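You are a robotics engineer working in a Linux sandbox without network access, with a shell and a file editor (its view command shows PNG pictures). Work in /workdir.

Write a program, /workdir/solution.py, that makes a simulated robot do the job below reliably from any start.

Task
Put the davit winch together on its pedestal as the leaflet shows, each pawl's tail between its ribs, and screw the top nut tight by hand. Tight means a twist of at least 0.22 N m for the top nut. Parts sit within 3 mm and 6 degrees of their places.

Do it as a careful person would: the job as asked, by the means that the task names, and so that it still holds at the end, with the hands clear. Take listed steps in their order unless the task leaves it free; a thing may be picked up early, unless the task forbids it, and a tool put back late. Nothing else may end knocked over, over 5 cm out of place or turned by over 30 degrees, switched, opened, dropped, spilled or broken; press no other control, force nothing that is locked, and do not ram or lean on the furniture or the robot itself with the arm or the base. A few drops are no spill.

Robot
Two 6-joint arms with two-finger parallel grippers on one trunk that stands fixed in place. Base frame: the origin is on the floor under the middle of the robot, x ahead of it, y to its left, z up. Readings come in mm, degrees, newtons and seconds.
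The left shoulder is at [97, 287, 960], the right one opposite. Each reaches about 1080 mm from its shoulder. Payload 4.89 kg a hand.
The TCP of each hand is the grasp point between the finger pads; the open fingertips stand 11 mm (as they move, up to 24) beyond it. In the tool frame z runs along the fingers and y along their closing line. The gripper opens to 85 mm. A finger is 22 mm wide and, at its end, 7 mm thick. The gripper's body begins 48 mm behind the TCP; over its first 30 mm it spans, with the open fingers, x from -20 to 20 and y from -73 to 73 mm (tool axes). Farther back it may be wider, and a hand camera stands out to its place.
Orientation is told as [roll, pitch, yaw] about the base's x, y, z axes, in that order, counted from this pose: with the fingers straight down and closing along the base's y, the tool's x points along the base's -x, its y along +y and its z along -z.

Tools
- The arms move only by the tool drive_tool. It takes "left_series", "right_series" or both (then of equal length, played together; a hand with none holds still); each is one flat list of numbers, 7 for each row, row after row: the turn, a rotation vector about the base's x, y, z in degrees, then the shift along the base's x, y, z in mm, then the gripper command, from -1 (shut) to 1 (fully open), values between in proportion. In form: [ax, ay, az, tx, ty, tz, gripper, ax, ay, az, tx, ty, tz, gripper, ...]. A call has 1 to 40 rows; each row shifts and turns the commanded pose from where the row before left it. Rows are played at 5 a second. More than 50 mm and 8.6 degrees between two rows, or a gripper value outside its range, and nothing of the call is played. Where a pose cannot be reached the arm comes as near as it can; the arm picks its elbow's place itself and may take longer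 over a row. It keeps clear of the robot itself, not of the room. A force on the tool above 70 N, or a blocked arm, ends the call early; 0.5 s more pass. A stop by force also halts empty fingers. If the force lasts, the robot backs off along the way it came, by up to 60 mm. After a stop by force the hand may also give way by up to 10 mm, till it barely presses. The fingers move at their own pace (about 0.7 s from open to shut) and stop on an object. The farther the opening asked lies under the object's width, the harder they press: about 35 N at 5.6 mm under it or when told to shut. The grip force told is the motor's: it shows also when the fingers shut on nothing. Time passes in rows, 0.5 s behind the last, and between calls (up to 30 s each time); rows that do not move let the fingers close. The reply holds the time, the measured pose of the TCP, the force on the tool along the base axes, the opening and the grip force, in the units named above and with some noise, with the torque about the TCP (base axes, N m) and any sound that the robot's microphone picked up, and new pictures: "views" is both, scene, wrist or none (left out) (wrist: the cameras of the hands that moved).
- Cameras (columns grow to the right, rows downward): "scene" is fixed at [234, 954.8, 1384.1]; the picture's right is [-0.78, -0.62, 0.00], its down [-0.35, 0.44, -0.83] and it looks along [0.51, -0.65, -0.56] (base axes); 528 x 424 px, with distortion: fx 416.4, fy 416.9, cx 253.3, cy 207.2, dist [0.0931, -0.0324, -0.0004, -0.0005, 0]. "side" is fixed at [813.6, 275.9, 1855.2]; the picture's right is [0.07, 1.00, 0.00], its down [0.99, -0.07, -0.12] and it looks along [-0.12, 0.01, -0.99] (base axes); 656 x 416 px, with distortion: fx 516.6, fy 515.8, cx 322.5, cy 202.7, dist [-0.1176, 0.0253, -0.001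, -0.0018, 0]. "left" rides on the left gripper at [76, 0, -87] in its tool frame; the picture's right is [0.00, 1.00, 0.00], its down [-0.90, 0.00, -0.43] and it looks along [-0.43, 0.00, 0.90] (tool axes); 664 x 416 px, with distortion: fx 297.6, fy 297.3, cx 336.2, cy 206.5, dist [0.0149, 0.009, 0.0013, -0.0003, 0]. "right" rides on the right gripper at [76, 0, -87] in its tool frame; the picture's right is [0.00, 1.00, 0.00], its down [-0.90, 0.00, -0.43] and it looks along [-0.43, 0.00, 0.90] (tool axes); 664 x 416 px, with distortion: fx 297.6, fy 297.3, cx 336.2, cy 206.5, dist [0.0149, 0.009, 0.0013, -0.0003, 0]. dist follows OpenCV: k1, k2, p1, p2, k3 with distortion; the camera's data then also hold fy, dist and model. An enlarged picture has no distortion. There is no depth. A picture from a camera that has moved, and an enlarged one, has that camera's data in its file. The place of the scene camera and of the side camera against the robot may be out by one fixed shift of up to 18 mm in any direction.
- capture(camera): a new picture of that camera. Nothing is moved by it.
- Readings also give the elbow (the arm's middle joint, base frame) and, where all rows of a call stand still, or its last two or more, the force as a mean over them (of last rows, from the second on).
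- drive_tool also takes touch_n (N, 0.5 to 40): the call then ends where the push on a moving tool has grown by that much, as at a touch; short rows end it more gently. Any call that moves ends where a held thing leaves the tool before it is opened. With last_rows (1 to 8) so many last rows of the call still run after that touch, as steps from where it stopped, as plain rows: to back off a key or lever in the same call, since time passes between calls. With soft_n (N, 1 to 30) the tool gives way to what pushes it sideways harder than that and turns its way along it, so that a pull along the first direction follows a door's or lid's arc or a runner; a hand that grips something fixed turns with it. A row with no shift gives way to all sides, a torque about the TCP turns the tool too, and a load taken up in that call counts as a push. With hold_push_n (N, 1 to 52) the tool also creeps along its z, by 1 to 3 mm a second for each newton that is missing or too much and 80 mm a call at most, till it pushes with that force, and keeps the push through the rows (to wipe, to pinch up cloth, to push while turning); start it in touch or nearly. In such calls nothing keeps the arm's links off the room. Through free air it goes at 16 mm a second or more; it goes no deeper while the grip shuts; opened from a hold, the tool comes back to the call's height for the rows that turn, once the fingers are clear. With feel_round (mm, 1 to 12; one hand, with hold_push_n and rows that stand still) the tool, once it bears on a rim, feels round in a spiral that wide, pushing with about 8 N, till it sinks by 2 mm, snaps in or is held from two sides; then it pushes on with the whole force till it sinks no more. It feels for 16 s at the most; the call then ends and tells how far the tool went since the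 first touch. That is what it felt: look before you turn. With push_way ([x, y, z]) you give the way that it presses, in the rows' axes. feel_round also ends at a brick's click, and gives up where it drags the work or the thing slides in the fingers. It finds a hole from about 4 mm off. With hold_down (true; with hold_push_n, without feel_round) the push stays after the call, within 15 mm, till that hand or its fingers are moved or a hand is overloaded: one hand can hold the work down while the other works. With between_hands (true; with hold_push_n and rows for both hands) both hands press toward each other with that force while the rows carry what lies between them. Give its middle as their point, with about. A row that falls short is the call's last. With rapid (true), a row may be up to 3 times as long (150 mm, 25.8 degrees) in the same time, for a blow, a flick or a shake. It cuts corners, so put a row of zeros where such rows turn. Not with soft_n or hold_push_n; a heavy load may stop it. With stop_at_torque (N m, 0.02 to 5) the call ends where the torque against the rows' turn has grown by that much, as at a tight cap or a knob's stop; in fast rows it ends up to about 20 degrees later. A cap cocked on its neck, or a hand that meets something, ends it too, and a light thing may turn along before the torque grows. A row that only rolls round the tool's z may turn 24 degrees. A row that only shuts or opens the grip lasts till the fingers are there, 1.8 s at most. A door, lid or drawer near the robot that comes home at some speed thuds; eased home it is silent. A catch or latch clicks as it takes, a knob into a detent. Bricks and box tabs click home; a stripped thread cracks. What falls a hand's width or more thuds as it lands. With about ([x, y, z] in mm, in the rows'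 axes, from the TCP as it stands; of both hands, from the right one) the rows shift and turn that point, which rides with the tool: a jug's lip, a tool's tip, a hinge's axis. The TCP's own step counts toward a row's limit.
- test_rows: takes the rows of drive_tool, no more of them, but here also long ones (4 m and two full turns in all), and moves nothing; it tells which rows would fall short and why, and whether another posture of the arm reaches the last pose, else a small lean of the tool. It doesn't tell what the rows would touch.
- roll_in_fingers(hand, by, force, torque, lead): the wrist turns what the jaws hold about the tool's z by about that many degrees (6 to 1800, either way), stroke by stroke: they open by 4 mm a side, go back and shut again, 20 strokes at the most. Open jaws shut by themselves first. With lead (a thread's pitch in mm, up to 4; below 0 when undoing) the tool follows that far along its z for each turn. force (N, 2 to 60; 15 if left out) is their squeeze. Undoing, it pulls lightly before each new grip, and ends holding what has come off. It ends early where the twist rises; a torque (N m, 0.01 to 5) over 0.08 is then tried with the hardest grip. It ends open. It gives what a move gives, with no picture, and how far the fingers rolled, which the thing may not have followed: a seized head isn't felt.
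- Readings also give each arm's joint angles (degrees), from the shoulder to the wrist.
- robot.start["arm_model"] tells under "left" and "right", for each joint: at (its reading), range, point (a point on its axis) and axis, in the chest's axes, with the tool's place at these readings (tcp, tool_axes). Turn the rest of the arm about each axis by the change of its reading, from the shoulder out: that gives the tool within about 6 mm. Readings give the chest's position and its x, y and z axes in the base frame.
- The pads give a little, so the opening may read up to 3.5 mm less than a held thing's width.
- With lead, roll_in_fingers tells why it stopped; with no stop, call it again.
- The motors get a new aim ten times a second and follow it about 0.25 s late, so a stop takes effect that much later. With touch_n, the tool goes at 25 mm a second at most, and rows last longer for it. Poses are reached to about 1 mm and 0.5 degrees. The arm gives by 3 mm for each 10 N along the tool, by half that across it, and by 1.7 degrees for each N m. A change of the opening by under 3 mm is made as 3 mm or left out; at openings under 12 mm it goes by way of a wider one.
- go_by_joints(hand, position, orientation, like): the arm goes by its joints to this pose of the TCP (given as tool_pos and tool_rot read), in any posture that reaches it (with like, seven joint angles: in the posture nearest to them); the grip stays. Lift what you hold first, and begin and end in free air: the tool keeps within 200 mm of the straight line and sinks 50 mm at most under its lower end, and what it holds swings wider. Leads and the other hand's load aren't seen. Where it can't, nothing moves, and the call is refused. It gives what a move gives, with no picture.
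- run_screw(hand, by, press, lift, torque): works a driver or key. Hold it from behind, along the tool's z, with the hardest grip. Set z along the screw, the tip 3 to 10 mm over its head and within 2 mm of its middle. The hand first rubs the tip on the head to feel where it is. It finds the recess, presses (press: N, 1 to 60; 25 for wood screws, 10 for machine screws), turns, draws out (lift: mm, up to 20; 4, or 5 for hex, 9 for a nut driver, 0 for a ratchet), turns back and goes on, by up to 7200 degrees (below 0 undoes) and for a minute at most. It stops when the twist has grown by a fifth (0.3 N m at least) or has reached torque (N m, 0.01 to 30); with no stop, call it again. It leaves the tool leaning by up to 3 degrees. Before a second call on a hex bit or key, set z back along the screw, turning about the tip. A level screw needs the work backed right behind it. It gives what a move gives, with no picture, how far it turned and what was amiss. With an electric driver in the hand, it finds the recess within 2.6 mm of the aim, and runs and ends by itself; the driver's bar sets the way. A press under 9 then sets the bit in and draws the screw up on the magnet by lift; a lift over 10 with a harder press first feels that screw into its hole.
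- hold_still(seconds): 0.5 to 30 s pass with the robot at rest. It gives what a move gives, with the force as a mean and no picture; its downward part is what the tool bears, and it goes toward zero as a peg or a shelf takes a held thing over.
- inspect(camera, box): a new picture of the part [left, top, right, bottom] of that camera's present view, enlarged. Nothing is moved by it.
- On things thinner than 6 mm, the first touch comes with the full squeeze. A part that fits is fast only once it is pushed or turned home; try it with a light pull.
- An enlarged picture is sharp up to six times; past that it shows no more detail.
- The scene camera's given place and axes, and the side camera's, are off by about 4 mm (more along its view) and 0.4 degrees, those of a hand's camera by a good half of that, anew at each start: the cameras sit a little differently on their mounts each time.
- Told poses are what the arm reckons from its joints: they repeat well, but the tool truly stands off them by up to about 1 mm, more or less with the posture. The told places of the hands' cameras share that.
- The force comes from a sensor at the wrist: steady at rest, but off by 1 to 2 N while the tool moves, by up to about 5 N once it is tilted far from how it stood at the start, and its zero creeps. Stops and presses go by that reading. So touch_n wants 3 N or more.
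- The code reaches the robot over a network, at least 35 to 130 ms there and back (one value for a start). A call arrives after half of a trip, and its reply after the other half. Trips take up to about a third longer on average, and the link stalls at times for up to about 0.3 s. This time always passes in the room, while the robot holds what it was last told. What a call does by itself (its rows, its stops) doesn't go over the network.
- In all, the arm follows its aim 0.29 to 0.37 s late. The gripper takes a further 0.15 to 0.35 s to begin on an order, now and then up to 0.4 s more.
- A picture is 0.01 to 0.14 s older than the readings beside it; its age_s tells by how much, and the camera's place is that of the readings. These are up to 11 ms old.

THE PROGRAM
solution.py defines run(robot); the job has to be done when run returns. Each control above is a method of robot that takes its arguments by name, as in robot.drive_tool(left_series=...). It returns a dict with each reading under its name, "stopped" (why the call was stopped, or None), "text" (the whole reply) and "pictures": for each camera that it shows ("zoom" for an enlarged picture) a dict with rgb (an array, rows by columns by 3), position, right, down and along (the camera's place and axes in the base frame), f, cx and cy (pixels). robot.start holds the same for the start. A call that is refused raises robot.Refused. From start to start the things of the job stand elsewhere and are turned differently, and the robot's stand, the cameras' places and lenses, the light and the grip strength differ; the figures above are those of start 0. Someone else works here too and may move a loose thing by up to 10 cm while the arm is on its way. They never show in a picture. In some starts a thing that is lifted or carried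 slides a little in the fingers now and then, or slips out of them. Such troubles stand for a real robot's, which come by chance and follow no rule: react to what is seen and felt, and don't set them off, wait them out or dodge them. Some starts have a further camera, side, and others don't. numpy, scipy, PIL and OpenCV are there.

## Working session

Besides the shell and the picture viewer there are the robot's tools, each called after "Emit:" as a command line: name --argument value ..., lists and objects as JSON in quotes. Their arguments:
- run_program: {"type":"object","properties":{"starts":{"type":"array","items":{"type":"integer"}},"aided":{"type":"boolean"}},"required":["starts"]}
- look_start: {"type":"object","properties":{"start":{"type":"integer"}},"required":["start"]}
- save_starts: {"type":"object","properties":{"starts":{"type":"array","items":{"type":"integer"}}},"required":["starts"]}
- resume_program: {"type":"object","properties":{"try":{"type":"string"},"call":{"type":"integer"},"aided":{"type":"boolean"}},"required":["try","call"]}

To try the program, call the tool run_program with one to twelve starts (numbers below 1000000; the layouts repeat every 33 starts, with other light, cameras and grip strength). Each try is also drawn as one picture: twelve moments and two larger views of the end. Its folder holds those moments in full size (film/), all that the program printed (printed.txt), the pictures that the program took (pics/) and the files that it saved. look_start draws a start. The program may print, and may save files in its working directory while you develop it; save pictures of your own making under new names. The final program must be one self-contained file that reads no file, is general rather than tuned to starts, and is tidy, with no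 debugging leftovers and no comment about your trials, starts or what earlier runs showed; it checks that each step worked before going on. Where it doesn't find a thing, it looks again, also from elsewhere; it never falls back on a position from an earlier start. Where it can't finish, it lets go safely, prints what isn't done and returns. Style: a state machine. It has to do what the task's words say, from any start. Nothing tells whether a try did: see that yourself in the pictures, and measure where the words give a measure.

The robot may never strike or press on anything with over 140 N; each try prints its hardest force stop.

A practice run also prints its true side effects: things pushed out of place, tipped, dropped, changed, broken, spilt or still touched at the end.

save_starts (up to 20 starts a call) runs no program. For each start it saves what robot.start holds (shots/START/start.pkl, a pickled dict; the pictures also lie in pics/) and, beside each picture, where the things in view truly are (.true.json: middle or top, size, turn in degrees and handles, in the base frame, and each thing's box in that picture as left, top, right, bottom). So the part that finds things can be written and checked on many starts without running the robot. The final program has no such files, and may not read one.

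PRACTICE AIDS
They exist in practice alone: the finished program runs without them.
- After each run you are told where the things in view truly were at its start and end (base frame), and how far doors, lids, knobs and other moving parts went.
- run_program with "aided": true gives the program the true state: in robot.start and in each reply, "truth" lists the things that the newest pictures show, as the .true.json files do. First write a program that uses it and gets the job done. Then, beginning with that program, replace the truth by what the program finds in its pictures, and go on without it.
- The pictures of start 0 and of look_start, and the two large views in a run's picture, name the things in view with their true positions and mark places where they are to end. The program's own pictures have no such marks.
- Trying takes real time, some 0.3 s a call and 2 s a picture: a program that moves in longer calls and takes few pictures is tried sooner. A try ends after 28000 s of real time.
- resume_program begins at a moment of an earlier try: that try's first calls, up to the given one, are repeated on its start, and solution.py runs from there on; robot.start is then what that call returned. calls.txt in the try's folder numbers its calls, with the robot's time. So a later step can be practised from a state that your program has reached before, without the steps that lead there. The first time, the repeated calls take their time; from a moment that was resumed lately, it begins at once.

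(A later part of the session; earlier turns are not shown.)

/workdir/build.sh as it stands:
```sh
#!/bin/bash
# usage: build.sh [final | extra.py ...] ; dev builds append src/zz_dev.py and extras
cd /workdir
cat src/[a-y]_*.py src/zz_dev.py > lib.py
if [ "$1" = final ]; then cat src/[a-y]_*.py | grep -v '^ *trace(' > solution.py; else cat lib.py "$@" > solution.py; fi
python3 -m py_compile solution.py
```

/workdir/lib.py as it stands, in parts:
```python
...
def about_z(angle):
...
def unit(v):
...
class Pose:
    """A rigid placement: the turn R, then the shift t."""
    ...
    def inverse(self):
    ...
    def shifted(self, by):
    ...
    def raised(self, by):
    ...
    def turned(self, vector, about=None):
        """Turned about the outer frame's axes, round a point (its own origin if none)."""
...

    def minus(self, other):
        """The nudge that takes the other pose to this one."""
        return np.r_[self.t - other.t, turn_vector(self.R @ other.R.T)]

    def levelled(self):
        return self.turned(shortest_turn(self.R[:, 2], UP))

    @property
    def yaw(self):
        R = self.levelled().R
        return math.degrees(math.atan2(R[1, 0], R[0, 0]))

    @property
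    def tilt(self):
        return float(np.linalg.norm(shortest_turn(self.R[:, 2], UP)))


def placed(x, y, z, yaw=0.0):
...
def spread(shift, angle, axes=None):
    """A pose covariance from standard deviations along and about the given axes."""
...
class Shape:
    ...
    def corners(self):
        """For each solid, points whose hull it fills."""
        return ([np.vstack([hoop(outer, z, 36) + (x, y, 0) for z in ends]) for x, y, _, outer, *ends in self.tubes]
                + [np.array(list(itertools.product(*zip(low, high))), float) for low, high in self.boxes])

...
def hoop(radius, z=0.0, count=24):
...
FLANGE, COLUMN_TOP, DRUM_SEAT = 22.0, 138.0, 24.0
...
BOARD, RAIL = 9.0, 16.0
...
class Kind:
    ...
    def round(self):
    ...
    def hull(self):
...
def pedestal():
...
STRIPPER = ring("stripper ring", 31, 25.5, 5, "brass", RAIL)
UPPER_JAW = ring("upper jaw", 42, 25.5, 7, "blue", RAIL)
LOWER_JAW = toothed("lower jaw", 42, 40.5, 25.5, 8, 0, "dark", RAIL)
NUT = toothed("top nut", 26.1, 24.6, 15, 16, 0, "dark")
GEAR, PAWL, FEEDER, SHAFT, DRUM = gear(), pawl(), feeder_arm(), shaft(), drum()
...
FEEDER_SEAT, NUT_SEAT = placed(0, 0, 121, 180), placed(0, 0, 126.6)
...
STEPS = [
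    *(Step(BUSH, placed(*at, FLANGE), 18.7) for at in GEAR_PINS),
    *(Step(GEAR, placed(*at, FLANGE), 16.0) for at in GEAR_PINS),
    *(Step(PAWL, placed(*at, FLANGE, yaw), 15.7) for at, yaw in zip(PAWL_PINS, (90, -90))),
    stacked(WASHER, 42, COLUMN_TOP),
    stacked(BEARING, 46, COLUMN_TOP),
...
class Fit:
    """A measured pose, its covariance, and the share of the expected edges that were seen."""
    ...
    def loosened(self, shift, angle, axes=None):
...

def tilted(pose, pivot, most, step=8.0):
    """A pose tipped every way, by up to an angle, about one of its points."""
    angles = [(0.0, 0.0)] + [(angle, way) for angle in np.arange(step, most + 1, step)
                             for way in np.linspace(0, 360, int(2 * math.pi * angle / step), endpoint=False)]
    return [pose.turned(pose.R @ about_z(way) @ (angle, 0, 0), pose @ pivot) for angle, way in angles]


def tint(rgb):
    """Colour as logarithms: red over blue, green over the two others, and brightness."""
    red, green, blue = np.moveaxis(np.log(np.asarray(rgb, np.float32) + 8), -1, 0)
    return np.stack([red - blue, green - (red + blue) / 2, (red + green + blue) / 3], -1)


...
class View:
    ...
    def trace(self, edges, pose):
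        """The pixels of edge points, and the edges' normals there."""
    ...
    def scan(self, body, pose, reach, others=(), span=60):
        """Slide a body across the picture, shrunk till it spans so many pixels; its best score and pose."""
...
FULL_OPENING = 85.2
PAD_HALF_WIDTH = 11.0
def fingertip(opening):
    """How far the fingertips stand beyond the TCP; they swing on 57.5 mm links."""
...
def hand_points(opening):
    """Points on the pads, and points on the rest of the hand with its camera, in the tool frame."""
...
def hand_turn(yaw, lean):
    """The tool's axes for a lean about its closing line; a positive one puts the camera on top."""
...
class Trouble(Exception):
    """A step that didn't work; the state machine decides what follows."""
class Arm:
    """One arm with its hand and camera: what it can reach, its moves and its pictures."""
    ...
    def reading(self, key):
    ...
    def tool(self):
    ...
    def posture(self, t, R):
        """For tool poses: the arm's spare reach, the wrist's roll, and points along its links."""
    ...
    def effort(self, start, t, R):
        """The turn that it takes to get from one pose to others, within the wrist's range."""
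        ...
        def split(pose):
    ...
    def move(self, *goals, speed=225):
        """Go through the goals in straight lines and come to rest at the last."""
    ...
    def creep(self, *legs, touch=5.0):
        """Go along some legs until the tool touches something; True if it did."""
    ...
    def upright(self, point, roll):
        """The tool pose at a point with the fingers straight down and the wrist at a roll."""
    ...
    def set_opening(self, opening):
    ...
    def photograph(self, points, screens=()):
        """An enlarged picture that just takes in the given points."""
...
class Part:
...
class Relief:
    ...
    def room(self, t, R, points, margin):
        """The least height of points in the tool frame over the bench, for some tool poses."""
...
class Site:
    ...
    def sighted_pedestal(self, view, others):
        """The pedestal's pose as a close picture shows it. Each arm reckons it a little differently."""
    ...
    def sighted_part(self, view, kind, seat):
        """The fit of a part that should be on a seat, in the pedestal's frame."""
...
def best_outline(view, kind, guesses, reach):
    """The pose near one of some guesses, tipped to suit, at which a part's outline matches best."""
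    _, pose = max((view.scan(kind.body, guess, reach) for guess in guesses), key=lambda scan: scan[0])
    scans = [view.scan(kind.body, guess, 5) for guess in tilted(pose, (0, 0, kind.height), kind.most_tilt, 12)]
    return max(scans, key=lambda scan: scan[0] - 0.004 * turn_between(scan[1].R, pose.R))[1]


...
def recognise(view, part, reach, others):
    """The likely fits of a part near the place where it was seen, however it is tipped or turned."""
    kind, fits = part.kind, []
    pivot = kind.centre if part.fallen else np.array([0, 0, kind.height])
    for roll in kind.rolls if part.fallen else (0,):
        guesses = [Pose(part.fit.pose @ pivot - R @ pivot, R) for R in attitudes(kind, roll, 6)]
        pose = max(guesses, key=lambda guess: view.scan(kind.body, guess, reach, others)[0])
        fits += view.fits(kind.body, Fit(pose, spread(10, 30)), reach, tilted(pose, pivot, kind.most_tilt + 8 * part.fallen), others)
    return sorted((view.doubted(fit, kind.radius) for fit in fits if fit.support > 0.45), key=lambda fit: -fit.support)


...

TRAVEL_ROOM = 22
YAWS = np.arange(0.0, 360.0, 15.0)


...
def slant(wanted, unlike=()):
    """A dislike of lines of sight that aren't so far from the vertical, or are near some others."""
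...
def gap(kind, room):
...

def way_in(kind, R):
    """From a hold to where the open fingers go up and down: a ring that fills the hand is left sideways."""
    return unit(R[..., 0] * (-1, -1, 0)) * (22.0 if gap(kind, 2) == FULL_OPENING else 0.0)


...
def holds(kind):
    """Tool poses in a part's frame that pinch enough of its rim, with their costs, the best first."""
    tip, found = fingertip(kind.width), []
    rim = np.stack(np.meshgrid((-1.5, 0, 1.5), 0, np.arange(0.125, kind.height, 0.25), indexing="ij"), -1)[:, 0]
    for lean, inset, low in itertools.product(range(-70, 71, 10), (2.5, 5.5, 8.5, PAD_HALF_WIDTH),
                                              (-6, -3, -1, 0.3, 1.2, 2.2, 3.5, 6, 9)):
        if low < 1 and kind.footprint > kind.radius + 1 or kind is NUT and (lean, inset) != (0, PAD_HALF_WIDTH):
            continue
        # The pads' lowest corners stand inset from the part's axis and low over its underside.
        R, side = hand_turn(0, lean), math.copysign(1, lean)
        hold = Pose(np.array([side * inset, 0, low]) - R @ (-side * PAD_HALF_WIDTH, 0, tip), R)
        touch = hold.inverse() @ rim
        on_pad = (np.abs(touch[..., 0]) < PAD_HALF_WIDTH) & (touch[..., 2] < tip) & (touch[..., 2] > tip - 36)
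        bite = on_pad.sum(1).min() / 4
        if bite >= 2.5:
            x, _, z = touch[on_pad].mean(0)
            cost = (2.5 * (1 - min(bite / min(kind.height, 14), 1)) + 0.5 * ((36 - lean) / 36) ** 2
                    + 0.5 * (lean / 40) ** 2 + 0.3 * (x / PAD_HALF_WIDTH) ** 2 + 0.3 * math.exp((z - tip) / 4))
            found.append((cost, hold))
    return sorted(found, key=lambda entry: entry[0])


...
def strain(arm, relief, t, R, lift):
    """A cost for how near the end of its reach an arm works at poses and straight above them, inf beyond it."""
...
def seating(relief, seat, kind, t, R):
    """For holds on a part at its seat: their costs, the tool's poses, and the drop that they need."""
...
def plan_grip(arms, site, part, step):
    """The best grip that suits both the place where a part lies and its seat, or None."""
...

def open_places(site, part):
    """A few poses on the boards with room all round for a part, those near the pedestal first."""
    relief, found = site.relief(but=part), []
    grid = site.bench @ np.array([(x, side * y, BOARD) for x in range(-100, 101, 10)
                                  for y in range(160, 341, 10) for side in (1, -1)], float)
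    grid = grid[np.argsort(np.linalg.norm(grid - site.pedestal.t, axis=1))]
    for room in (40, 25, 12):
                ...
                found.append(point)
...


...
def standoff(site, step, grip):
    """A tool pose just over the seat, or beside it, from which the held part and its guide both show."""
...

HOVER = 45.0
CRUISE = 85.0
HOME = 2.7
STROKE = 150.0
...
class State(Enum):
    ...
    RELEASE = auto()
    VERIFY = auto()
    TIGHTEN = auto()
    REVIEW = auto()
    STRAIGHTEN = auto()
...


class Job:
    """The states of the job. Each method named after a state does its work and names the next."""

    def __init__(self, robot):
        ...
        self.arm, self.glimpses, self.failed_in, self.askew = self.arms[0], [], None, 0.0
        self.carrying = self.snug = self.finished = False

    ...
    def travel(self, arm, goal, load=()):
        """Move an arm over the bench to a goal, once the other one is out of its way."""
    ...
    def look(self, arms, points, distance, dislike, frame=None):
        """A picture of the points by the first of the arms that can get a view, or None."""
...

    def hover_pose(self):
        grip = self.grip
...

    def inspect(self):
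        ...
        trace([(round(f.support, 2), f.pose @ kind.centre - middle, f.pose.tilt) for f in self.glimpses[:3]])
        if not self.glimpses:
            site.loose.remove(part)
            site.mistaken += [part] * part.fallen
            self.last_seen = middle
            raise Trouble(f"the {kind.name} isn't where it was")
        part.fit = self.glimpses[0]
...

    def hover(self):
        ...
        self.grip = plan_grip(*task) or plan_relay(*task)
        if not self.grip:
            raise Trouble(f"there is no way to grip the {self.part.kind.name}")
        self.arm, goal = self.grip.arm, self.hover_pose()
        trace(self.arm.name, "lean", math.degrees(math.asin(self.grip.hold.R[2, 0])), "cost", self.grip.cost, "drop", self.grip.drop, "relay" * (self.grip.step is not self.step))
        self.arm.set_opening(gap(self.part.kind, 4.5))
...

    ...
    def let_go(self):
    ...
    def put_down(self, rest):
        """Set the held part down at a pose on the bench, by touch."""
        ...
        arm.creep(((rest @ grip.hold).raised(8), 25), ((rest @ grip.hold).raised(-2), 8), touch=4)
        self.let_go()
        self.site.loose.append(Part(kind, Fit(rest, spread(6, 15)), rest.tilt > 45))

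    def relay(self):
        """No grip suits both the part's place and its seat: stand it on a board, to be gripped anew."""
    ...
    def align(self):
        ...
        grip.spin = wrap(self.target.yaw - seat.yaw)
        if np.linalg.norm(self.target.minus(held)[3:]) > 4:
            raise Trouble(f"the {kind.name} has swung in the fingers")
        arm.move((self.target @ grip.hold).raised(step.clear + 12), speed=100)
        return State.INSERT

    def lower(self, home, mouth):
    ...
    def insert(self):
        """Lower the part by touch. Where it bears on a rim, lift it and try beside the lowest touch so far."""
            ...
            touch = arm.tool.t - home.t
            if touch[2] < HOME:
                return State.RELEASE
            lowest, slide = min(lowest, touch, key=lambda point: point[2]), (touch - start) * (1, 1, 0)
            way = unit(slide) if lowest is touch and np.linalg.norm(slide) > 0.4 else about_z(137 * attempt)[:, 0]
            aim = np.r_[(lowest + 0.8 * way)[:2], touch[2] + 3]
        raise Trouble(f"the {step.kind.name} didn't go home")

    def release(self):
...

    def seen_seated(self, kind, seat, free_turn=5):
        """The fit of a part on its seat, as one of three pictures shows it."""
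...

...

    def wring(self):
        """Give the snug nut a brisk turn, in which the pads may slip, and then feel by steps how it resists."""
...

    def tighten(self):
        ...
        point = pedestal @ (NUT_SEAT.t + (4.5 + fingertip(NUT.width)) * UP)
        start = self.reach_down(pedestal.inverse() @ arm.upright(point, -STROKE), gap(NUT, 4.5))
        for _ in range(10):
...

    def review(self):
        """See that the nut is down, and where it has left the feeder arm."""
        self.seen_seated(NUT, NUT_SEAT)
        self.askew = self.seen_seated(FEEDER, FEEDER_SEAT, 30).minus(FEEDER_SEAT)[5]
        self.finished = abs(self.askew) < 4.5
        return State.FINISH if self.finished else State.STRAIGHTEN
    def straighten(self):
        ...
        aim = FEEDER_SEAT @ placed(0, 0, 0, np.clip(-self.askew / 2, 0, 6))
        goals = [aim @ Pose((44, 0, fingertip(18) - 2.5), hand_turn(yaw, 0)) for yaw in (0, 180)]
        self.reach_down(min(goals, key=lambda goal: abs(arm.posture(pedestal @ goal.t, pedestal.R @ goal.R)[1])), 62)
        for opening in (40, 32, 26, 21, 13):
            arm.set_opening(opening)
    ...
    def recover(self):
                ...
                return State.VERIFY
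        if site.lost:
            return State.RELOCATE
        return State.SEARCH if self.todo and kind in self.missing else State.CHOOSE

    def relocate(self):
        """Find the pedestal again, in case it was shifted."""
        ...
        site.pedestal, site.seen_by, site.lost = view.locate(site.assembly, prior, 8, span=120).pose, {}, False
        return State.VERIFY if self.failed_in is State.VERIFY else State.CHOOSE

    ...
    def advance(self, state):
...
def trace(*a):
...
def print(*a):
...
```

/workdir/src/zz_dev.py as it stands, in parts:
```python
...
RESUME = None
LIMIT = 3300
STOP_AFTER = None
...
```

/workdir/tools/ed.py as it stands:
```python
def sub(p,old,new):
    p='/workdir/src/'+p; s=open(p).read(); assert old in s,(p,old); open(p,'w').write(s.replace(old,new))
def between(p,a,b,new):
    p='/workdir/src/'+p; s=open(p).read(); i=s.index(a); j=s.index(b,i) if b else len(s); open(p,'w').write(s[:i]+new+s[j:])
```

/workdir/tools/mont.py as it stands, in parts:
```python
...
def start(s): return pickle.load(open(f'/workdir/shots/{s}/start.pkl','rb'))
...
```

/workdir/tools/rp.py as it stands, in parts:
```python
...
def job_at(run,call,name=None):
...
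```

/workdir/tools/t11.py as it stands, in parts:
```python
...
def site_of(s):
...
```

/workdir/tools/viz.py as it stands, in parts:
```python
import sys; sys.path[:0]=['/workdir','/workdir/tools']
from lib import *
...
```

```bash
cd /workdir; cat > /tmp/e.py <<'E'
import sys; sys.path.insert(0,'/workdir/tools')
from ed import *
A,B,C,D,E,F,G=[f'/workdir/src/{n}.py' for n in 'a_geometry b_parts c_vision d_robot e_site f_plan g_job'.split()]
sub(A,'''        """For each solid, points whose hull it fills."""
        return ([np.vstack([hoop(outer, z, 36) + (x, y, 0) for z in ends]) for x, y, _, outer, *ends in self.tubes]
''','''        """For each solid, points round its rims or at its corners."""
        return ([np.vstack([hoop(outer, z0, 36), hoop(outer, z1, 36), hoop(inner, z0)]) + (x, y, 0)
                 for x, y, inner, outer, z0, z1 in self.tubes]
''')
sub(B,'''    @property
    def most_tilt(self):
        """How far it may be tipped by lying across a rail or a board's edge."""
        return min(40.0, math.degrees(math.atan2(RAIL, self.extent)))
''','''    def tipped(self, pose, pivot, slack=0.0, coarseness=1.0):
        """A pose tipped every way about one of its points, as by lying across a rail or a board's edge."""
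        most = min(40.0, math.degrees(math.atan2(RAIL, self.extent))) + slack
        step = coarseness * min(8.0, 300 / np.ptp(self.hull[:, 2]))
        angles = [(0.0, 0.0)] + [(angle, way) for angle in np.arange(step, most + 1, step)
                                 for way in np.linspace(0, 360, int(2 * math.pi * angle / step), endpoint=False)]
        return [pose.turned(pose.R @ about_z(way) @ (angle, 0, 0), pose @ pivot) for angle, way in angles]
''')
between(C,'def tilted(','def tint(','')
sub(E,'''    _, pose = max((view.scan(kind.body, guess, reach) for guess in guesses), key=lambda scan: scan[0])
    scans = [view.scan(kind.body, guess, 5) for guess in tilted(pose, (0, 0, kind.height), kind.most_tilt, 12)]
''','''    (_, pose), guess = max(((view.scan(kind.body, guess, reach), guess) for guess in guesses), key=lambda pair: pair[0][0])
    sight = pose.t - view.pose.t
    pose = pose.shifted(sight * (guess.t[2] - pose.t[2]) / sight[2])
    scans = [view.scan(kind.body, guess, 5) for guess in kind.tipped(pose, (0, 0, kind.height), coarseness=1.5)]
''')
sub(E,'tilted(pose, pivot, kind.most_tilt + 8 * part.fallen)','kind.tipped(pose, pivot, 8 * part.fallen)')
sub(F,'''def way_in(kind, R):
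    """From a hold to where the open fingers go up and down: a ring that fills the hand is left sideways."""
    return unit(R[..., 0] * (-1, -1, 0)) * (22.0 if gap(kind, 2) == FULL_OPENING else 0.0)
''','''def fills_hand(kind):
    return gap(kind, 2) == FULL_OPENING


def way_in(kind, R):
    """From a hold to where the open fingers go up and down: a ring that fills the hand is left sideways."""
    return unit(R[..., 0] * (-1, -1, 0)) * 26.0 * fills_hand(kind)
''')
sub(F,'''        if low < 1 and kind.footprint > kind.radius + 1 or kind is NUT and (lean, inset) != (0, PAD_HALF_WIDTH):
            continue
''','''        if (low < 1 and kind.footprint > kind.radius + 1 or fills_hand(kind) and (inset < 8 or low < -3)
                or kind is NUT and (lean, inset) != (0, PAD_HALF_WIDTH)):
            continue
''')
sub(F,'''def open_places(''','''def still_suits(site, grip):
    """Whether a part that has swung in the fingers can be seated as it is held now."""
    step, relief = grip.step, site.relief()
    hold = placed(0, 0, 0, grip.spin) @ grip.hold
    cost, poses, _ = seating(relief, site.pedestal @ step.seat.raised(1), step.kind, hold.t[None], hold.R[None])
    return bool(np.isfinite(cost + strain(grip.arm, relief, *poses, step.lift)))


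def plan_press(arms, site, top, opening):
    """An arm and a tool pose, as upright as can be, that put the fingertips on either side of a point."""
    relief, (pads, rest) = site.relief(), hand_points(round(opening))
    yaw, lean = np.array(list(itertools.product(YAWS, range(0, 51, 10))), float).T
    R = hand_turn(yaw, lean)
    t = top + PAD_HALF_WIDTH * R[..., 0] * (lean > 0)[:, None] - fingertip(opening) * R[..., 2]
    clear = (relief.room(t, R, pads, 1) > 0.7) & (relief.room(t, R, rest, 4) > 4)
    costs = np.array([np.where(clear, lean / 10 + strain(arm, relief, t, R, HOVER) + arm.effort(arm.tool, t, R) / 200, np.inf)
                      for arm in arms])
    if np.isinf(costs).all():
        raise Trouble("there is no way to press the part home")
    which, k = np.unravel_index(costs.argmin(), costs.shape)
    return arms[which], Pose(t[k], R[k])


def open_places(''')
sub(F,'TRAVEL_ROOM = 22\n','TRAVEL_ROOM = 22\nHOVER = 45.0\n')
sub(G,'HOVER = 45.0\n','')
sub(G,'    VERIFY = auto()\n','    VERIFY = auto()\n    PRESS = auto()\n')
sub(G,'self.carrying = self.snug = self.finished = False','self.carrying = self.pressed = self.snug = self.finished = False')
sub(G,'''        if not self.grip:
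            raise Trouble(f"there is no way to grip the {self.part.kind.name}")
''','''        if not self.grip:
            self.forget(self.part)
            raise Trouble(f"there is no way to grip the {self.part.kind.name}")
''')
sub(G,'''        if not self.glimpses:
            site.loose.remove(part)
            site.mistaken += [part] * part.fallen
            self.last_seen = middle
            raise''','''        if not self.glimpses:
            self.forget(part)
            raise''')
sub(G,'''    def hover_pose(self):''','''    def forget(self, part):
        """Have a part searched for anew; a place that a search came up with isn't tried twice."""
        self.site.loose.remove(part)
        self.site.mistaken += [part] * part.fallen
        self.last_seen = part.fit.pose @ part.kind.centre

    def hover_pose(self):''')
sub(G,'''        if np.linalg.norm(self.target.minus(held)[3:]) > 4:
            raise Trouble(f"the {kind.name} has swung in the fingers")
''','''        if np.linalg.norm(self.target.minus(held)[3:]) > 4:
            if not still_suits(site, grip):
                self.put_down(grip.source)
            raise Trouble(f"the {kind.name} has swung in the fingers")
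''')
sub(G,'''            if touch[2] < HOME:
                return State.RELEASE
''','''            if touch[2] < HOME or attempt and touch[2] < min(2 * HOME, mouth / 3):
                return State.RELEASE
''')
sub(G,'''            way = unit(slide) if lowest is touch and np.linalg.norm(slide) > 0.4 else about_z(137 * attempt)[:, 0]
            aim = np.r_[(lowest + 0.8 * way)[:2], touch[2] + 3]
''','''            way = unit(slide) if lowest is touch and np.linalg.norm(slide) > 0.4 else about_z(137 * attempt)[:, 0]
            beside = lowest + 0.8 * way if touch[2] > mouth - 5 else 0.5 * about_z(137 * attempt)[:, 0] * attempt ** 0.5
            aim = np.r_[beside[:2], touch[2] + 3]
''')
sub(G,'''        self.let_go()
        return State.VERIFY
''','''        self.let_go()
        self.pressed = False
        return State.VERIFY
''')
between(G,'    def seen_seated(','    def wring(','''    def seen_near(self, kind, seat):
        """The pose of a part on or near its seat, in the pedestal's frame; in doubt, from up to three pictures."""
        site, sights, fits = self.site, [], []
        site.seated = [(other, pose) for other, pose in site.seated if other is not kind or math.dist(pose.t, seat.t) > 10]
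        where = site.pedestal @ seat
        points, frame = where @ hoop(kind.extent, kind.height + 0.5), where @ np.vstack([kind.hull, hoop(kind.extent + 25)])
        for angle in (45, 30, 55):
            view = self.look([self.arm, *self.usable_arms], points, 150 + kind.extent, slant(angle, sights), frame)
            if view:
                sights.append(view.pose.R[:, 2])
                fits.append(site.sighted_part(view, kind, where))
                trace("sits", fits[-1].support, fits[-1].pose.minus(seat))
                if fits[-1].support > 0.5 and sits(fits[-1].pose, seat, 1.5):
                    return fits[-1].pose
        if not any(fit.support > 0.5 for fit in fits):
            self.last_seen = where.t
            raise Trouble(f"the {kind.name} isn't on its seat")
        return reduce(Fit.fused, [fit.loosened(0.3, 0.5) for fit in fits if fit.support > 0.5]).pose

    def verify(self):
        """See that the part sits in its place. One that doesn't is pressed home, or else taken up again."""
        site, step = self.site, self.step
        kind, seat = step.kind, step.seat.raised(step.thread)
        pose = self.seen_near(kind, seat)
        turned_right = kind.round or abs(pose.minus(seat)[5]) < 5
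        if turned_right and not self.pressed and not step.thread and not sits(pose, seat, 1.5):
            return State.PRESS
        if not (turned_right and sits(pose, seat, 2.8)):
            site.loose.append(Part(kind, Fit(site.pedestal @ pose, spread(2, 5))))
            raise Trouble(f"the {kind.name} doesn't sit right")
        site.seated.append((kind, pose))
        self.todo.pop(0)
        self.failures, site.mistaken, self.pressed = 0, [], False
        return State.CHOOSE

    def reach_down(self, goal, opening):
        """Lower the open fingers onto the winch, to a tool pose that a last picture of it puts right."""
        arm, site = self.arm, self.site
        arm.set_opening(opening)
        self.travel(arm, goal.raised(HOVER))
        view = arm.photograph(site.pedestal @ np.vstack([hoop(60, FLANGE), hoop(45, COLUMN_TOP)]))
        goal = Pose(site.sighted_pedestal(view, []) @ (site.pedestal.inverse() @ goal.t), goal.R)
        arm.creep((goal.raised(HOVER - 10), 25), (goal, 20))
        if np.linalg.norm(goal.t - arm.tool.t) > 2.5:
            raise Trouble("the fingers met something on their way down to the winch")
        return goal

    def press(self):
        """Push a part that has stuck short of its seat home with the fingertips."""
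        kind, self.pressed = self.step.kind, True
        opening = 2 * kind.bore + 3
        self.arm, goal = plan_press(self.usable_arms, self.site, self.site.pedestal @ self.step.seat @ (0, 0, kind.height), opening)
        goal = self.reach_down(goal.raised(12), opening).raised(-12)
        self.arm.creep((goal.raised(-15), 12), touch=30)
        trace("pressed", self.arm.tool.minus(goal), self.arm.reading("wrist_force"), str(self.arm.reply["stopped"])[:20])
        self.arm.move(goal.raised(HOVER), speed=60)
        return State.VERIFY

''')
sub(G,'start = self.reach_down(pedestal.inverse() @ arm.upright(point, -STROKE), gap(NUT, 4.5))','start = self.reach_down(arm.upright(point, -STROKE), gap(NUT, 4.5))')
between(G,'''        self.seen_seated(NUT, NUT_SEAT)''','''        self.finished = abs''','''        for kind, seat in ((NUT, NUT_SEAT), (FEEDER, FEEDER_SEAT)):
            pose = self.seen_near(kind, seat)
            self.site.seated.append((kind, pose))
            if not sits(pose, seat, 2.8):
                raise Trouble(f"the {kind.name} doesn't sit right")
        self.askew = pose.minus(FEEDER_SEAT)[5]
''')
sub(G,'''        goals = [aim @ Pose((44, 0, fingertip(18) - 2.5), hand_turn(yaw, 0)) for yaw in (0, 180)]
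        self.reach_down(min(goals, key=lambda goal: abs(arm.posture(pedestal @ goal.t, pedestal.R @ goal.R)[1])), 62)
''','''        goals = [pedestal @ aim @ Pose((44, 0, fingertip(18) - 2.5), hand_turn(yaw, 0)) for yaw in (0, 180)]
        self.reach_down(min(goals, key=lambda goal: abs(arm.posture(goal.t, goal.R)[1])), 62)
''')
sub(G,'''        if site.lost:
            return State.RELOCATE
''','''        if site.lost:
            return State.RELOCATE
        if self.failed_in is State.PRESS:
            return State.VERIFY
''')
sub(G,'return State.VERIFY if self.failed_in is State.VERIFY else State.CHOOSE','return State.VERIFY if self.failed_in in (State.VERIFY, State.PRESS) else State.CHOOSE')
sub(G,'''class Job:''','''def sits(pose, seat, within):
    """Whether a part is centred and level on a seat, and no farther above it than so much."""
    off = pose.minus(seat)
    return math.hypot(*off[:2]) < 2 and abs(off[2]) < within and math.hypot(*off[3:5]) < 5


class Job:''')
E
python3 /tmp/e.py; ./build.sh; cd tools; cat > /tmp/a.py <<'E'
import sys,time; sys.path.insert(0,'/workdir/tools')
from rp import *
import lib
for call in (240,246,262,276):
    job,st,r=job_at('033_start8',call,'INSPECT')
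    t=time.time()
    try: job.advance(st)
    except Diverged as e: print('div',e)
    print(time.time()-t)
E
python3 /tmp/a.py; cat viz.py | head -60; cat t11.py
```

```text
      ()
INSPECT: the drum isn't where it was
0.6925342082977295
      ()
INSPECT: the drum isn't where it was
1.5100862979888916
      ()
INSPECT: the drum isn't where it was
1.584796667098999
      ((0.63 [-0.03  1.28 -0.94] 6.52))
1.5429739952087402
import sys; sys.path[:0]=['/workdir','/workdir/tools']
from lib import *
import pickle,glob,time,json
from mont import start,tile
def draw(view,items,text=''):
    im=view.image.clip(0,255).astype(np.uint8)[:,:,::-1].copy()
    cols=[(0,255,0),(255,0,255),(0,255,255),(255,255,0)]
    for i,(body,pose,*others) in enumerate(items):
        e=view.visible(body,pose,*others)
        for u,v in view.project(pose@e[:,:3]): cv2.circle(im,(int(round(u*16)),int(round(v*16))),14,cols[i%4],-1,cv2.LINE_AA,4)
    for k,t in enumerate(text.split('\n')):
        cv2.putText(im,t,(4,18+20*k),0,0.6,(0,0,0),3); cv2.putText(im,t,(4,18+20*k),0,0.6,(0,255,255),1)
    return im
def load(f): return pickle.load(open(f,'rb'))
def unpack(reply):
    if isinstance(reply,str): return reply
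    out=dict(reply); out['pictures']={}
    for k,p in reply['pictures'].items():
        q=dict(p); q['rgb']=cv2.imdecode(np.frombuffer(q.pop('png'),np.uint8),1); out['pictures'][k]=q
    return out
def readlog(run):
    f=open(glob.glob(f'/workdir/runs/{run}*/log.pkl')[0] if '_' not in run else f'/workdir/runs/{run}/log.pkl','rb'); L=[]
    while True:
        try: n,k,r=pickle.load(f)
        except Exception: return L
        L.append((n,k,unpack(r)))
class Diverged(BaseException): pass
class Replay:
    class Refused(Exception): pass
    def __init__(s,run): s.log=readlog(run); s.start=s.log[0][2]; s.count=0
    def __getattr__(s,name):
        if name.startswith('_'): raise AttributeError(name)
        def call(**kw):
            s.count+=1
            if s.count>=len(s.log) or s.log[s.count][0]!=name: raise Diverged(f'{s.count} {name}')
            r=s.log[s.count][2]
            if isinstance(r,str): raise s.Refused(r)
            return r
        return call
KINDS={'gear bush':BUSH,'winch gear':GEAR,'winch pawl':PAWL,'roller bearing':BEARING,'thrust washer':WASHER,'bearing spacer':SPACER,'winch drum':DRUM,'lower jaw':LOWER_JAW,'stripper ring':STRIPPER,'upper jaw':UPPER_JAW}
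def truth(s):
    T={}
    for f in glob.glob(f'/workdir/shots/{s%33}/pics/*.true.json'):
        for t in json.load(open(f))['things']: T[(t['name'],tuple(t['centre']))]=t
    out=[]
    for t in T.values():
        if t['name'] in KINDS:
            k=KINDS[t['name']]; P=placed(*t['centre'],t['yaw'])
            off=(-7,0,-6.5) if k is PAWL else (0,0,25.5) if k is DRUM else (0,0,-k.height/2)
            out.append((k,P@Pose(off),t['tilt']))
    return out
from viz import *
def site_of(s):
    T=truth(s); sp=[p for k,p,t in T if k is SPACER][0]; B=Pose(sp.t-(0,0,9),sp.R@about_z(90))@Pose((44.5,282,0))
    T+=[(FEEDER,B@placed(95.5,-335,29,180),0),(SHAFT,B@placed(-29.5,-350,59),0),(NUT,B@placed(-19.5,153,9),0)]
    J=json.load(open(f'/workdir/shots/{s}/pics/000_scene.true.json'))['things']
    p=[t for t in J if 'pedestal' in t['name']][0]
    site=Site(placed(*p['centre'][:2],725,p['yaw']+90),0); site.bench=Pose((*B.t[:2],725),B.R)
    site.loose=[Part(k,Fit(P if not t else P.raised(max(0,741-P.t[2])*(k is not DRUM)),spread(1,1))) for k,P,t in T]
    return site
class R: pass
for s in map(int,sys.argv[1:]):
    r=R(); r.start=start(s); arms=[Arm(r,'left'),Arm(r,'right')]; site=site_of(s); out=[]; t0=time.time()
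    for step in STEPS:
        c=[(plan_grip(arms,site,p,step),p) for p in site.loose if p.kind is step.kind]; c=[x for x in c if x[0]] 
        if c:
            g,p=min(c,key=lambda x:x[0].cost); h=g.hold
            lean=math.degrees(math.asin(h.R[2,0])); low=(h@hand_points(round(step.kind.width))[0])[:,2].min()
            out.append('%s:%s %d/%.1f%s c%.1f'%(step.kind.name[:3],g.arm.name[0],round(lean),low,'d%d'%g.drop if g.drop else '',g.cost))
        else: p=[p for p in site.loose if p.kind is step.kind][0]; out.append(step.kind.name+':NONE')
        site.loose.remove(p); site.seated.append((step.kind,step.seat))
    print(s,'%.0fs'%(time.time()-t0),' | '.join(out))Traceback (most recent call last):
  File "/tmp/e.py", line 4, in <module>
    sub(A,'''        """For each solid, points whose hull it fills."""
    ~~~^^^^^^^^^^^^^^^^^^^^^^^^^^^^^^^^^^^^^^^^^^^^^^^^^^^^^^^^^^^^^^^
            return ([np.vstack([hoop(outer, z, 36) + (x, y, 0) for z in ends]) for x, y, _, outer, *ends in self.tubes]
            ^^^^^^^^^^^^^^^^^^^^^^^^^^^^^^^^^^^^^^^^^^^^^^^^^^^^^^^^^^^^^^^^^^^^^^^^^^^^^^^^^^^^^^^^^^^^^^^^^^^^^^^^^^^
    ...<2 lines>...
                     for x, y, inner, outer, z0, z1 in self.tubes]
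                     ^^^^^^^^^^^^^^^^^^^^^^^^^^^^^^^^^^^^^^^^^^^^^
    ''')
    ^^^^
  File "/workdir/tools/ed.py", line 2, in sub
    p='/workdir/src/'+p; s=open(p).read(); assert old in s,(p,old); open(p,'w').write(s.replace(old,new))
                           ~~~~^^^
FileNotFoundError: [Errno 2] No such file or directory: '/workdir/src//workdir/src/a_geometry.py'
```

```bash
cd /workdir; cp -r src /tmp/src_before_ctx6; cat tools/ed.py; sed -i "s#f'/workdir/src/{n}.py'#f'{n}.py'#" /tmp/e.py; python3 /tmp/e.py && ./build.sh && cd tools && python3 /tmp/a.py
```

```text
def sub(p,old,new):
    p='/workdir/src/'+p; s=open(p).read(); assert old in s,(p,old); open(p,'w').write(s.replace(old,new))
def between(p,a,b,new):
    p='/workdir/src/'+p; s=open(p).read(); i=s.index(a); j=s.index(b,i) if b else len(s); open(p,'w').write(s[:i]+new+s[j:])
      ((0.83 [-1.82  1.87 -3.01] 5.81))
1.0525107383728027
      ((0.58 [ 0.29  1.44 -3.92] 5.98))
2.5766522884368896
      ()
INSPECT: the drum isn't where it was
2.568854570388794
      ((0.83 [-0.49  1.    0.27] 5.98))
2.6883461475372314
```

```bash
cd /workdir/tools; cat > t13.py <<'E'
import sys
args=sys.argv[1:]; sys.argv=sys.argv[:1]
from t11 import *
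for s in map(int,args):
    r=R(); r.start=start(s); arms=[Arm(r,'left'),Arm(r,'right')]; site=site_of(s); out=[]; pr=[]; t0=time.time()
    for step in STEPS:
        p=[p for p in site.loose if p.kind is step.kind][0]
        if step.kind in (LOWER_JAW,UPPER_JAW,STRIPPER):
            g=plan_grip(arms,site,p,step)
            if g:
                h=g.hold; lean=math.degrees(math.asin(h.R[2,0])); low=(h@hand_points(round(step.kind.width))[0])[:,2].min()
                q=site.pedestal.inverse()@standoff(site,step,g)@h.inverse()
                out.append('%s:%s %d/%.1f%s c%.1f a%.0f %s'%(step.kind.name[:3],g.arm.name[0],round(lean),low,'d%d'%g.drop if g.drop else '',g.cost,np.hypot(*q.t[:2]),still_suits(site,g)))
            else: out.append(step.kind.name+':NONE')
        site.loose.remove(p)
        if step.kind is not NUT:
            try:
                a,P=plan_press(arms,site,site.pedestal@step.seat@(0,0,step.kind.height),2*step.kind.bore+3); pr.append('%d'%round(math.degrees(math.asin(P.R[2,0]))))
            except Trouble: pr.append('X')
        site.seated.append((step.kind,step.seat))
    print(s,'%.0fs'%(time.time()-t0),' | '.join(out),' press',','.join(pr),flush=True)
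E
(timeout 550 python3 t13.py $(seq 0 16) > /tmp/o1 2>&1 &  timeout 550 python3 t13.py $(seq 17 32) > /tmp/o2 2>&1; wait); cat /tmp/o1 /tmp/o2
```

```text
Traceback (most recent call last):
  File "/workdir/tools/t13.py", line 21, in <module>
    print(s,'%.0fs'%(time.time()-t0),' | '.join(out),' press',','.join(pr),flush=True)
    ~~~~~^^^^^^^^^^^^^^^^^^^^^^^^^^^^^^^^^^^^^^^^^^^^^^^^^^^^^^^^^^^^^^^^^^^^^^^^^^^^^
TypeError: print() got an unexpected keyword argument 'flush'
Traceback (most recent call last):
  File "/workdir/tools/t13.py", line 21, in <module>
    print(s,'%.0fs'%(time.time()-t0),' | '.join(out),' press',','.join(pr),flush=True)
    ~~~~~^^^^^^^^^^^^^^^^^^^^^^^^^^^^^^^^^^^^^^^^^^^^^^^^^^^^^^^^^^^^^^^^^^^^^^^^^^^^^
TypeError: print() got an unexpected keyword argument 'flush'
```

```bash
cd /workdir/tools; sed -i 's/,flush=True//' t13.py; (timeout 550 python3 -u t13.py $(seq 0 16) > /tmp/o1 2>&1 &  timeout 550 python3 -u t13.py $(seq 17 32) > /tmp/o2 2>&1; wait); cat /tmp/o1 /tmp/o2 | sed 's/ True//g; s/ a0//g'
```

```text
0 2s low:l 10/-3.0 c0.6 | str:l 10/-1.0d2 c0.9 | upp:l 10/-3.0 c0.5  press 30,30,30,30,0,0,50,50,50,20,0,0,0,0,0,0,0
1 1s low:l 10/-3.0 c0.6 | str:l 10/-1.0d2 c0.9 | upp:l 10/-3.0 c0.5  press 40,40,30,30,0,0,50,50,50,20,0,0,0,0,0,0,0
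2 1s low:l 10/-3.0 c0.6 | str:l 10/-1.0d2 c0.9 | upp:l 10/-3.0 c0.8  press 40,40,30,30,0,0,50,50,50,20,0,0,0,0,0,0,0
3 1s low:l 10/-3.0 c0.6 | str:l 0/-1.0d2 c1.0 | upp:l 10/-3.0 c0.6  press 40,40,30,30,0,0,50,50,50,20,0,0,0,0,0,0,0
4 2s low:l 0/0.3 c0.9 | str:l 0/-1.0d2 c1.1 | upp:l 10/-3.0 c0.6  press 40,40,30,30,0,0,50,50,50,20,0,0,0,0,0,0,0
5 1s low:l 20/-3.0 c0.9 | str:r 10/-1.0d2 c0.9 | upp:r 10/-3.0 c0.9  press 40,40,30,30,0,0,50,50,50,20,0,0,0,0,0,0,0
6 1s low:l 10/-3.0 c0.6 | str:r 0/-1.0d2 c1.0 | upp:l 10/-3.0 c0.6  press 40,40,30,40,0,0,50,50,50,20,0,0,0,0,0,0,0
7 2s low:l 10/-3.0 c1.3 | str:r 0/-1.0d2 c1.0 | upp:r 20/-3.0 c1.0  press 40,40,40,40,0,0,50,50,50,20,0,0,0,0,0,0,0
8 2s low:l 10/-3.0 c0.6 | str:l 0/-1.0d2 c1.1 | upp:l 10/-3.0 c0.6  press 40,40,30,30,0,0,50,50,50,20,0,0,0,0,0,0,0
9 2s low:l 10/-3.0 c0.7 | str:l 0/-1.0d2 c1.0 | upp:l 10/-3.0 c0.6  press 40,40,30,30,0,0,50,50,50,20,0,0,0,0,0,0,0
10 1s low:l 10/-3.0 c0.9 | str:l 0/1.2 c1.3 | upp:l 10/-3.0 c0.6  press 40,40,30,40,0,0,50,50,50,20,0,0,0,0,0,0,0
11 2s low:l 10/-3.0 c1.1 | str:r 0/-1.0d2 c1.0 | upp:l 10/-3.0 c0.8  press 40,40,30,30,0,0,50,50,50,20,0,0,0,0,0,0,0
12 1s low:l 10/-3.0 c0.7 | str:l 0/-1.0d2 c1.0 | upp:l 10/-3.0 c0.7  press 40,40,30,30,0,0,50,50,50,20,0,0,0,0,0,0,0
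13 2s low:l 20/-3.0 c1.0 | str:l 0/-1.0d2 c1.1 | upp:l 10/-3.0 c0.6  press 40,40,30,30,0,0,50,50,50,20,0,0,0,0,0,0,0
14 1s low:l 10/-3.0 c0.6 | str:l 10/-1.0d2 c0.9 | upp:l 10/-3.0 c0.6  press 30,30,30,30,0,0,50,50,50,20,0,0,0,0,0,0,0
15 1s low:l 10/-3.0 c0.6 | str:l 10/-1.0d2 c1.0 | upp:l 10/-3.0 c0.5  press 40,40,30,40,0,0,50,50,50,20,0,0,0,0,0,0,0
16 2s low:l 30/-3.0 c1.7 | str:l 0/-1.0d2 c1.0 | upp:l 10/-3.0 c0.6  press 40,40,30,30,0,0,50,50,50,20,0,0,0,0,0,0,0
17 2s low:l 10/-3.0 c0.7 | str:l 0/-1.0d2 c1.1 | upp:l 10/-3.0 c0.6  press 40,40,30,30,0,0,50,50,50,20,0,0,0,0,0,0,0
18 1s low:l 10/-3.0 c0.6 | str:l 0/-1.0d2 c1.0 | upp:l 10/-3.0 c0.6  press 40,40,40,40,0,0,50,50,50,20,0,0,0,0,0,0,0
19 1s low:l 10/-3.0 c0.7 | str:r 0/-1.0d2 c1.0 | upp:l 10/-3.0 c0.6  press 40,40,30,30,0,0,50,50,50,20,0,0,0,0,0,0,0
20 1s low:r 10/-3.0 c0.4 | str:r 0/1.2 c1.3 | upp:r 10/-3.0 c0.5  press 40,40,30,30,0,0,50,50,50,20,0,0,0,0,0,0,0
21 1s low:l 10/-3.0 c0.6 | str:l 0/-1.0d2 c1.0 | upp:l 10/-3.0 c0.5  press 40,40,40,30,0,0,50,50,50,20,0,0,0,0,0,0,0
22 1s low:r 10/-3.0 c0.5 | str:r 10/-1.0d2 c0.9 | upp:r 10/-3.0 c0.5  press 40,40,30,30,20,0,50,50,50,20,0,0,0,0,0,0,0
23 1s low:l 10/-3.0 c0.6 | str:l 10/-1.0d2 c1.0 | upp:l 10/-3.0 c0.6  press 40,40,40,30,0,0,50,50,50,20,0,0,0,0,0,0,0
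24 2s low:l 0/0.3 c0.9 | str:l 0/-1.0d2 c1.1 | upp:l 20/-3.0 c1.2  press 40,40,30,40,0,0,50,50,50,20,0,0,0,0,0,0,0
25 2s low:l 10/-3.0 c1.1 | str:r 0/-1.0d2 c1.0 | upp:l 10/-3.0 c0.8  press 40,40,30,30,0,0,50,50,50,20,0,0,0,0,0,0,0
26 2s low:l 10/-3.0 c0.6 | str:l 0/-1.0d2 c1.0 | upp:l 10/-3.0 c0.5  press 40,40,30,30,0,0,50,50,50,20,0,0,0,0,0,0,0
27 2s low:l 10/-3.0 c1.0 | str:r 0/-1.0d2 c0.9 | upp:l 10/-3.0 c0.8  press 40,40,40,40,0,0,50,50,50,20,0,0,0,0,0,0,0
28 2s low:l 10/-3.0 c0.5 | str:l 10/-1.0d2 c0.9 | upp:l 0/2.2 c1.5  press 40,40,30,40,0,0,50,50,50,20,0,0,0,0,0,0,0
29 2s low:r 20/-3.0 c1.2 | str:r 10/-1.0d2 c1.0 | upp:r 10/-3.0 c0.7  press 40,40,30,30,0,0,50,50,50,20,0,0,0,0,0,0,0
30 2s low:l 10/-3.0 c0.6 | str:l 10/-1.0d2 c0.9 | upp:l 10/-3.0 c0.7  press 40,40,40,40,0,0,50,50,50,20,0,0,0,0,0,0,0
31 2s low:l 10/-3.0 c0.6 | str:l 0/-1.0d2 c1.0 | upp:l 10/-3.0 c0.7  press 30,30,30,30,0,0,50,50,50,20,0,0,0,0,0,0,0
32 2s low:l -10/0.3 c1.8 | str:r 0/-1.0d2 c1.2 | upp:l 10/-3.0 c0.7  press 40,40,30,30,0,0,50,50,50,20,0,0,0,0,0,0,0
```

```bash
cd /workdir; python3 - <<'E'
import sys; sys.path.insert(0,'/workdir/tools')
from ed import *
sub('g_job.py','site.loose.append(Part(kind, Fit(site.pedestal @ pose, spread(2, 5))))','site.loose.append(Part(kind, Fit(site.pedestal @ pose, spread(2, 5)), fallen=True))')
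sub('zz_dev.py','LIMIT = 3300','LIMIT = 4200')
E
./build.sh; python3 -m pyflakes solution.py 2>/dev/null | head
```

```text
(no output)
```

Emit:
run_program --starts '[37,41,44,45,46,47,48,49,51,52,55,56]'

```text
start 37: the simulator could not run this start; take another

start 41: the simulator could not run this start; take another

start 44: the simulator could not run this start; take another

start 45: the simulator could not run this start; take another

start 46: the simulator could not run this start; take another

start 47: the simulator could not run this start; take another

start 48: the simulator could not run this start; take another

start 49: the simulator could not run this start; take another

start 51: the simulator could not run this start; take another

start 52: the simulator could not run this start; take another

start 55: the simulator could not run this start; take another

start 56: the simulator could not run this start; take another
```

```bash
cd /workdir; ls runs | tail -15; wc -c solution.py; python3 -c "
import time; t=time.time()
import solution; print('loads', round(time.time()-t,2), solution.run)"; df -h /workdir /tmp | cat; du -sh runs; ls runs/034* 2>/dev/null | head
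```

```text
033_start7
033_start8
033_start9
034_start37
034_start41
034_start44
034_start45
034_start46
034_start47
034_start48
034_start49
034_start51
034_start52
034_start55
034_start56
102788 solution.py
loads 0.46 <function run at 0x7f7e5550dc60>
Filesystem      Size  Used Avail Use% Mounted on
/dev/vda        252G  4.5G   77G   6% /
/dev/vda        252G  4.5G   77G   6% /
2.7G	runs
runs/034_start37:
log.pkl
pics
printed.txt
solution.py
states.pkl
trace.txt

runs/034_start41:
log.pkl
```

```bash
cd /workdir; for r in runs/034_start*; do echo "== $r $(stat -c %y $r/trace.txt | cut -c12-19) $(du -sh $r | cut -f1)"; grep '!!' $r/trace.txt | cut -c1-130; tail -n 2 $r/trace.txt | cut -c1-150; grep '^\[' $r/trace.txt | tail -n 1; done; cat runs/034_start37/printed.txt | head
```

```text
== runs/034_start37 22:30:35 20M
!! APPROACH: two pictures of the bush disagree
!! INSPECT: the bush isn't where it was
[55] t152 APPROACH bush
      left lean 20.00 cost 1.37 drop 0.00 
[55] t152 APPROACH bush
== runs/034_start41 22:30:35 24M
[79] t267 CHOOSE gear
[79] t267 INSPECT gear
[79] t267 INSPECT gear
== runs/034_start44 22:30:38 19M
[42] t108 CHOOSE bush
[42] t108 INSPECT bush
[42] t108 INSPECT bush
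== runs/034_start45 22:30:36 24M
[77] t266 CHOOSE gear
[77] t266 INSPECT gear
[77] t266 INSPECT gear
== runs/034_start46 22:30:34 19M
[60] t239 CHOOSE bush
[60] t239 INSPECT bush
[60] t239 INSPECT bush
== runs/034_start47 22:30:33 19M
[58] t174 CHOOSE bush
[58] t174 INSPECT bush
[58] t174 INSPECT bush
== runs/034_start48 22:30:34 20M
[46] t172 GRASP bush
      left lean 20.00 cost 0.98 drop 0.00 
[46] t172 GRASP bush
== runs/034_start49 22:30:35 18M
[41] t99 CHOOSE bush
[41] t99 INSPECT bush
[41] t99 INSPECT bush
== runs/034_start51 22:30:36 21M
[61] t183 APPROACH bush
      right lean 20.00 cost 1.34 drop 0.00 
[61] t183 APPROACH bush
== runs/034_start52 22:30:33 25M
      pedestal 0.95 [ 0.15 -0.16  0.52  0.04 -0.04  0.05] [ 0.15 -0.16  0.52] noise 1.60
      seat [ 0.15 -0.19  0.49  0.   -0.    0.05]
[70] t219 ALIGN bush
== runs/034_start55 22:30:35 24M
[78] t284 CHOOSE gear
[78] t284 INSPECT gear
[78] t284 INSPECT gear
== runs/034_start56 22:30:35 21M
[61] t188 APPROACH bush
      left lean 20.00 cost 0.89 drop 0.00 
[61] t188 APPROACH bush
APPROACH: two pictures of the bush disagree
INSPECT: the bush isn't where it was
```

```bash
cd /workdir; ls -l --time-style=full-iso runs/034_start41/pics | awk '{print $7,$9}' | cut -c1-8,19- | sed -n '2~8p' | head -20; ls -l --time-style=full-iso runs/034_start41 | cut -c24-; ls -l --time-style=full-iso runs/033_start7/pics | awk '{print $7,$9}' | cut -c1-8,19- | sed -n '2~30p' | head -12; free -m; ps aux --sort=-%mem | head -5 | cut -c1-150
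```

```text
00:00:00 000_left.json
00:00:00 004_zoom.json
00:00:00 016_zoom.json
00:00:00 029_zoom.json
00:00:00 041_zoom.json
00:00:00 053_zoom.json
00:00:00 066_zoom.json
00:00:00 088_zoom.json

t 11808918 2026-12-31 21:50:30.575960251 +0000 log.pkl
t     4096 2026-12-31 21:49:53.019958667 +0000 pics
t        0 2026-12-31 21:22:08.506045119 +0000 printed.txt
t   102788 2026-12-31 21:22:08.101196759 +0000 solution.py
t   405595 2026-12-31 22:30:35.760061698 +0000 states.pkl
t     3857 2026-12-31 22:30:35.760061698 +0000 trace.txt
00:00:00 000_left.json
00:00:00 038_zoom.json
00:00:00 094_zoom.json
00:00:00 171_zoom.json
00:00:00 242_zoom.json
00:00:00 324_zoom.json
00:00:00 397_zoom.json
00:00:00 468_right.json
               total        used        free      shared  buff/cache   available
Mem:            3984         362        3537          13         313        3622
Swap:              0           0           0
USER       PID %CPU %MEM    VSZ   RSS TTY      STAT START   TIME COMMAND
root         1  0.2  0.3  66052 13696 ?        S<Ll Dec30   5:03 /process_api --firecracker-init --addr 0.0.0.0:2024 --max-ws-buffer-size 32768 --bloc
agent    10015  0.0  0.1   7112  4236 ?        R    23:02   0:00 ps aux --sort=-%mem
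agent      449  0.0  0.0   6080  3464 ?        Ss   Dec30   0:00 bash /dev/fd/3
```

```bash
cd /workdir; for r in runs/034_start*; do echo -n "$(stat -c %y $r/log.pkl | cut -c12-19) "; done; echo; for r in runs/033_start*; do echo -n "$(stat -c %y $r/solution.py | cut -c12-16)-$(stat -c %y $r/log.pkl | cut -c12-16) "; done; echo; rm -rf runs/034_start*/pics runs/0[01]*/pics
```

```text
21:26:48 21:50:30 21:26:45 21:50:12 21:58:00 21:31:13 21:36:35 21:26:41 21:32:27 21:50:50 21:56:17 21:32:27 
19:43-20:33 19:42-20:38 19:44-20:34 19:42-19:50 19:43-20:20 19:43-20:35 19:44-20:34 19:43-20:02 19:42-20:34 19:44-20:16 19:44-20:17 19:42-20:27 
```

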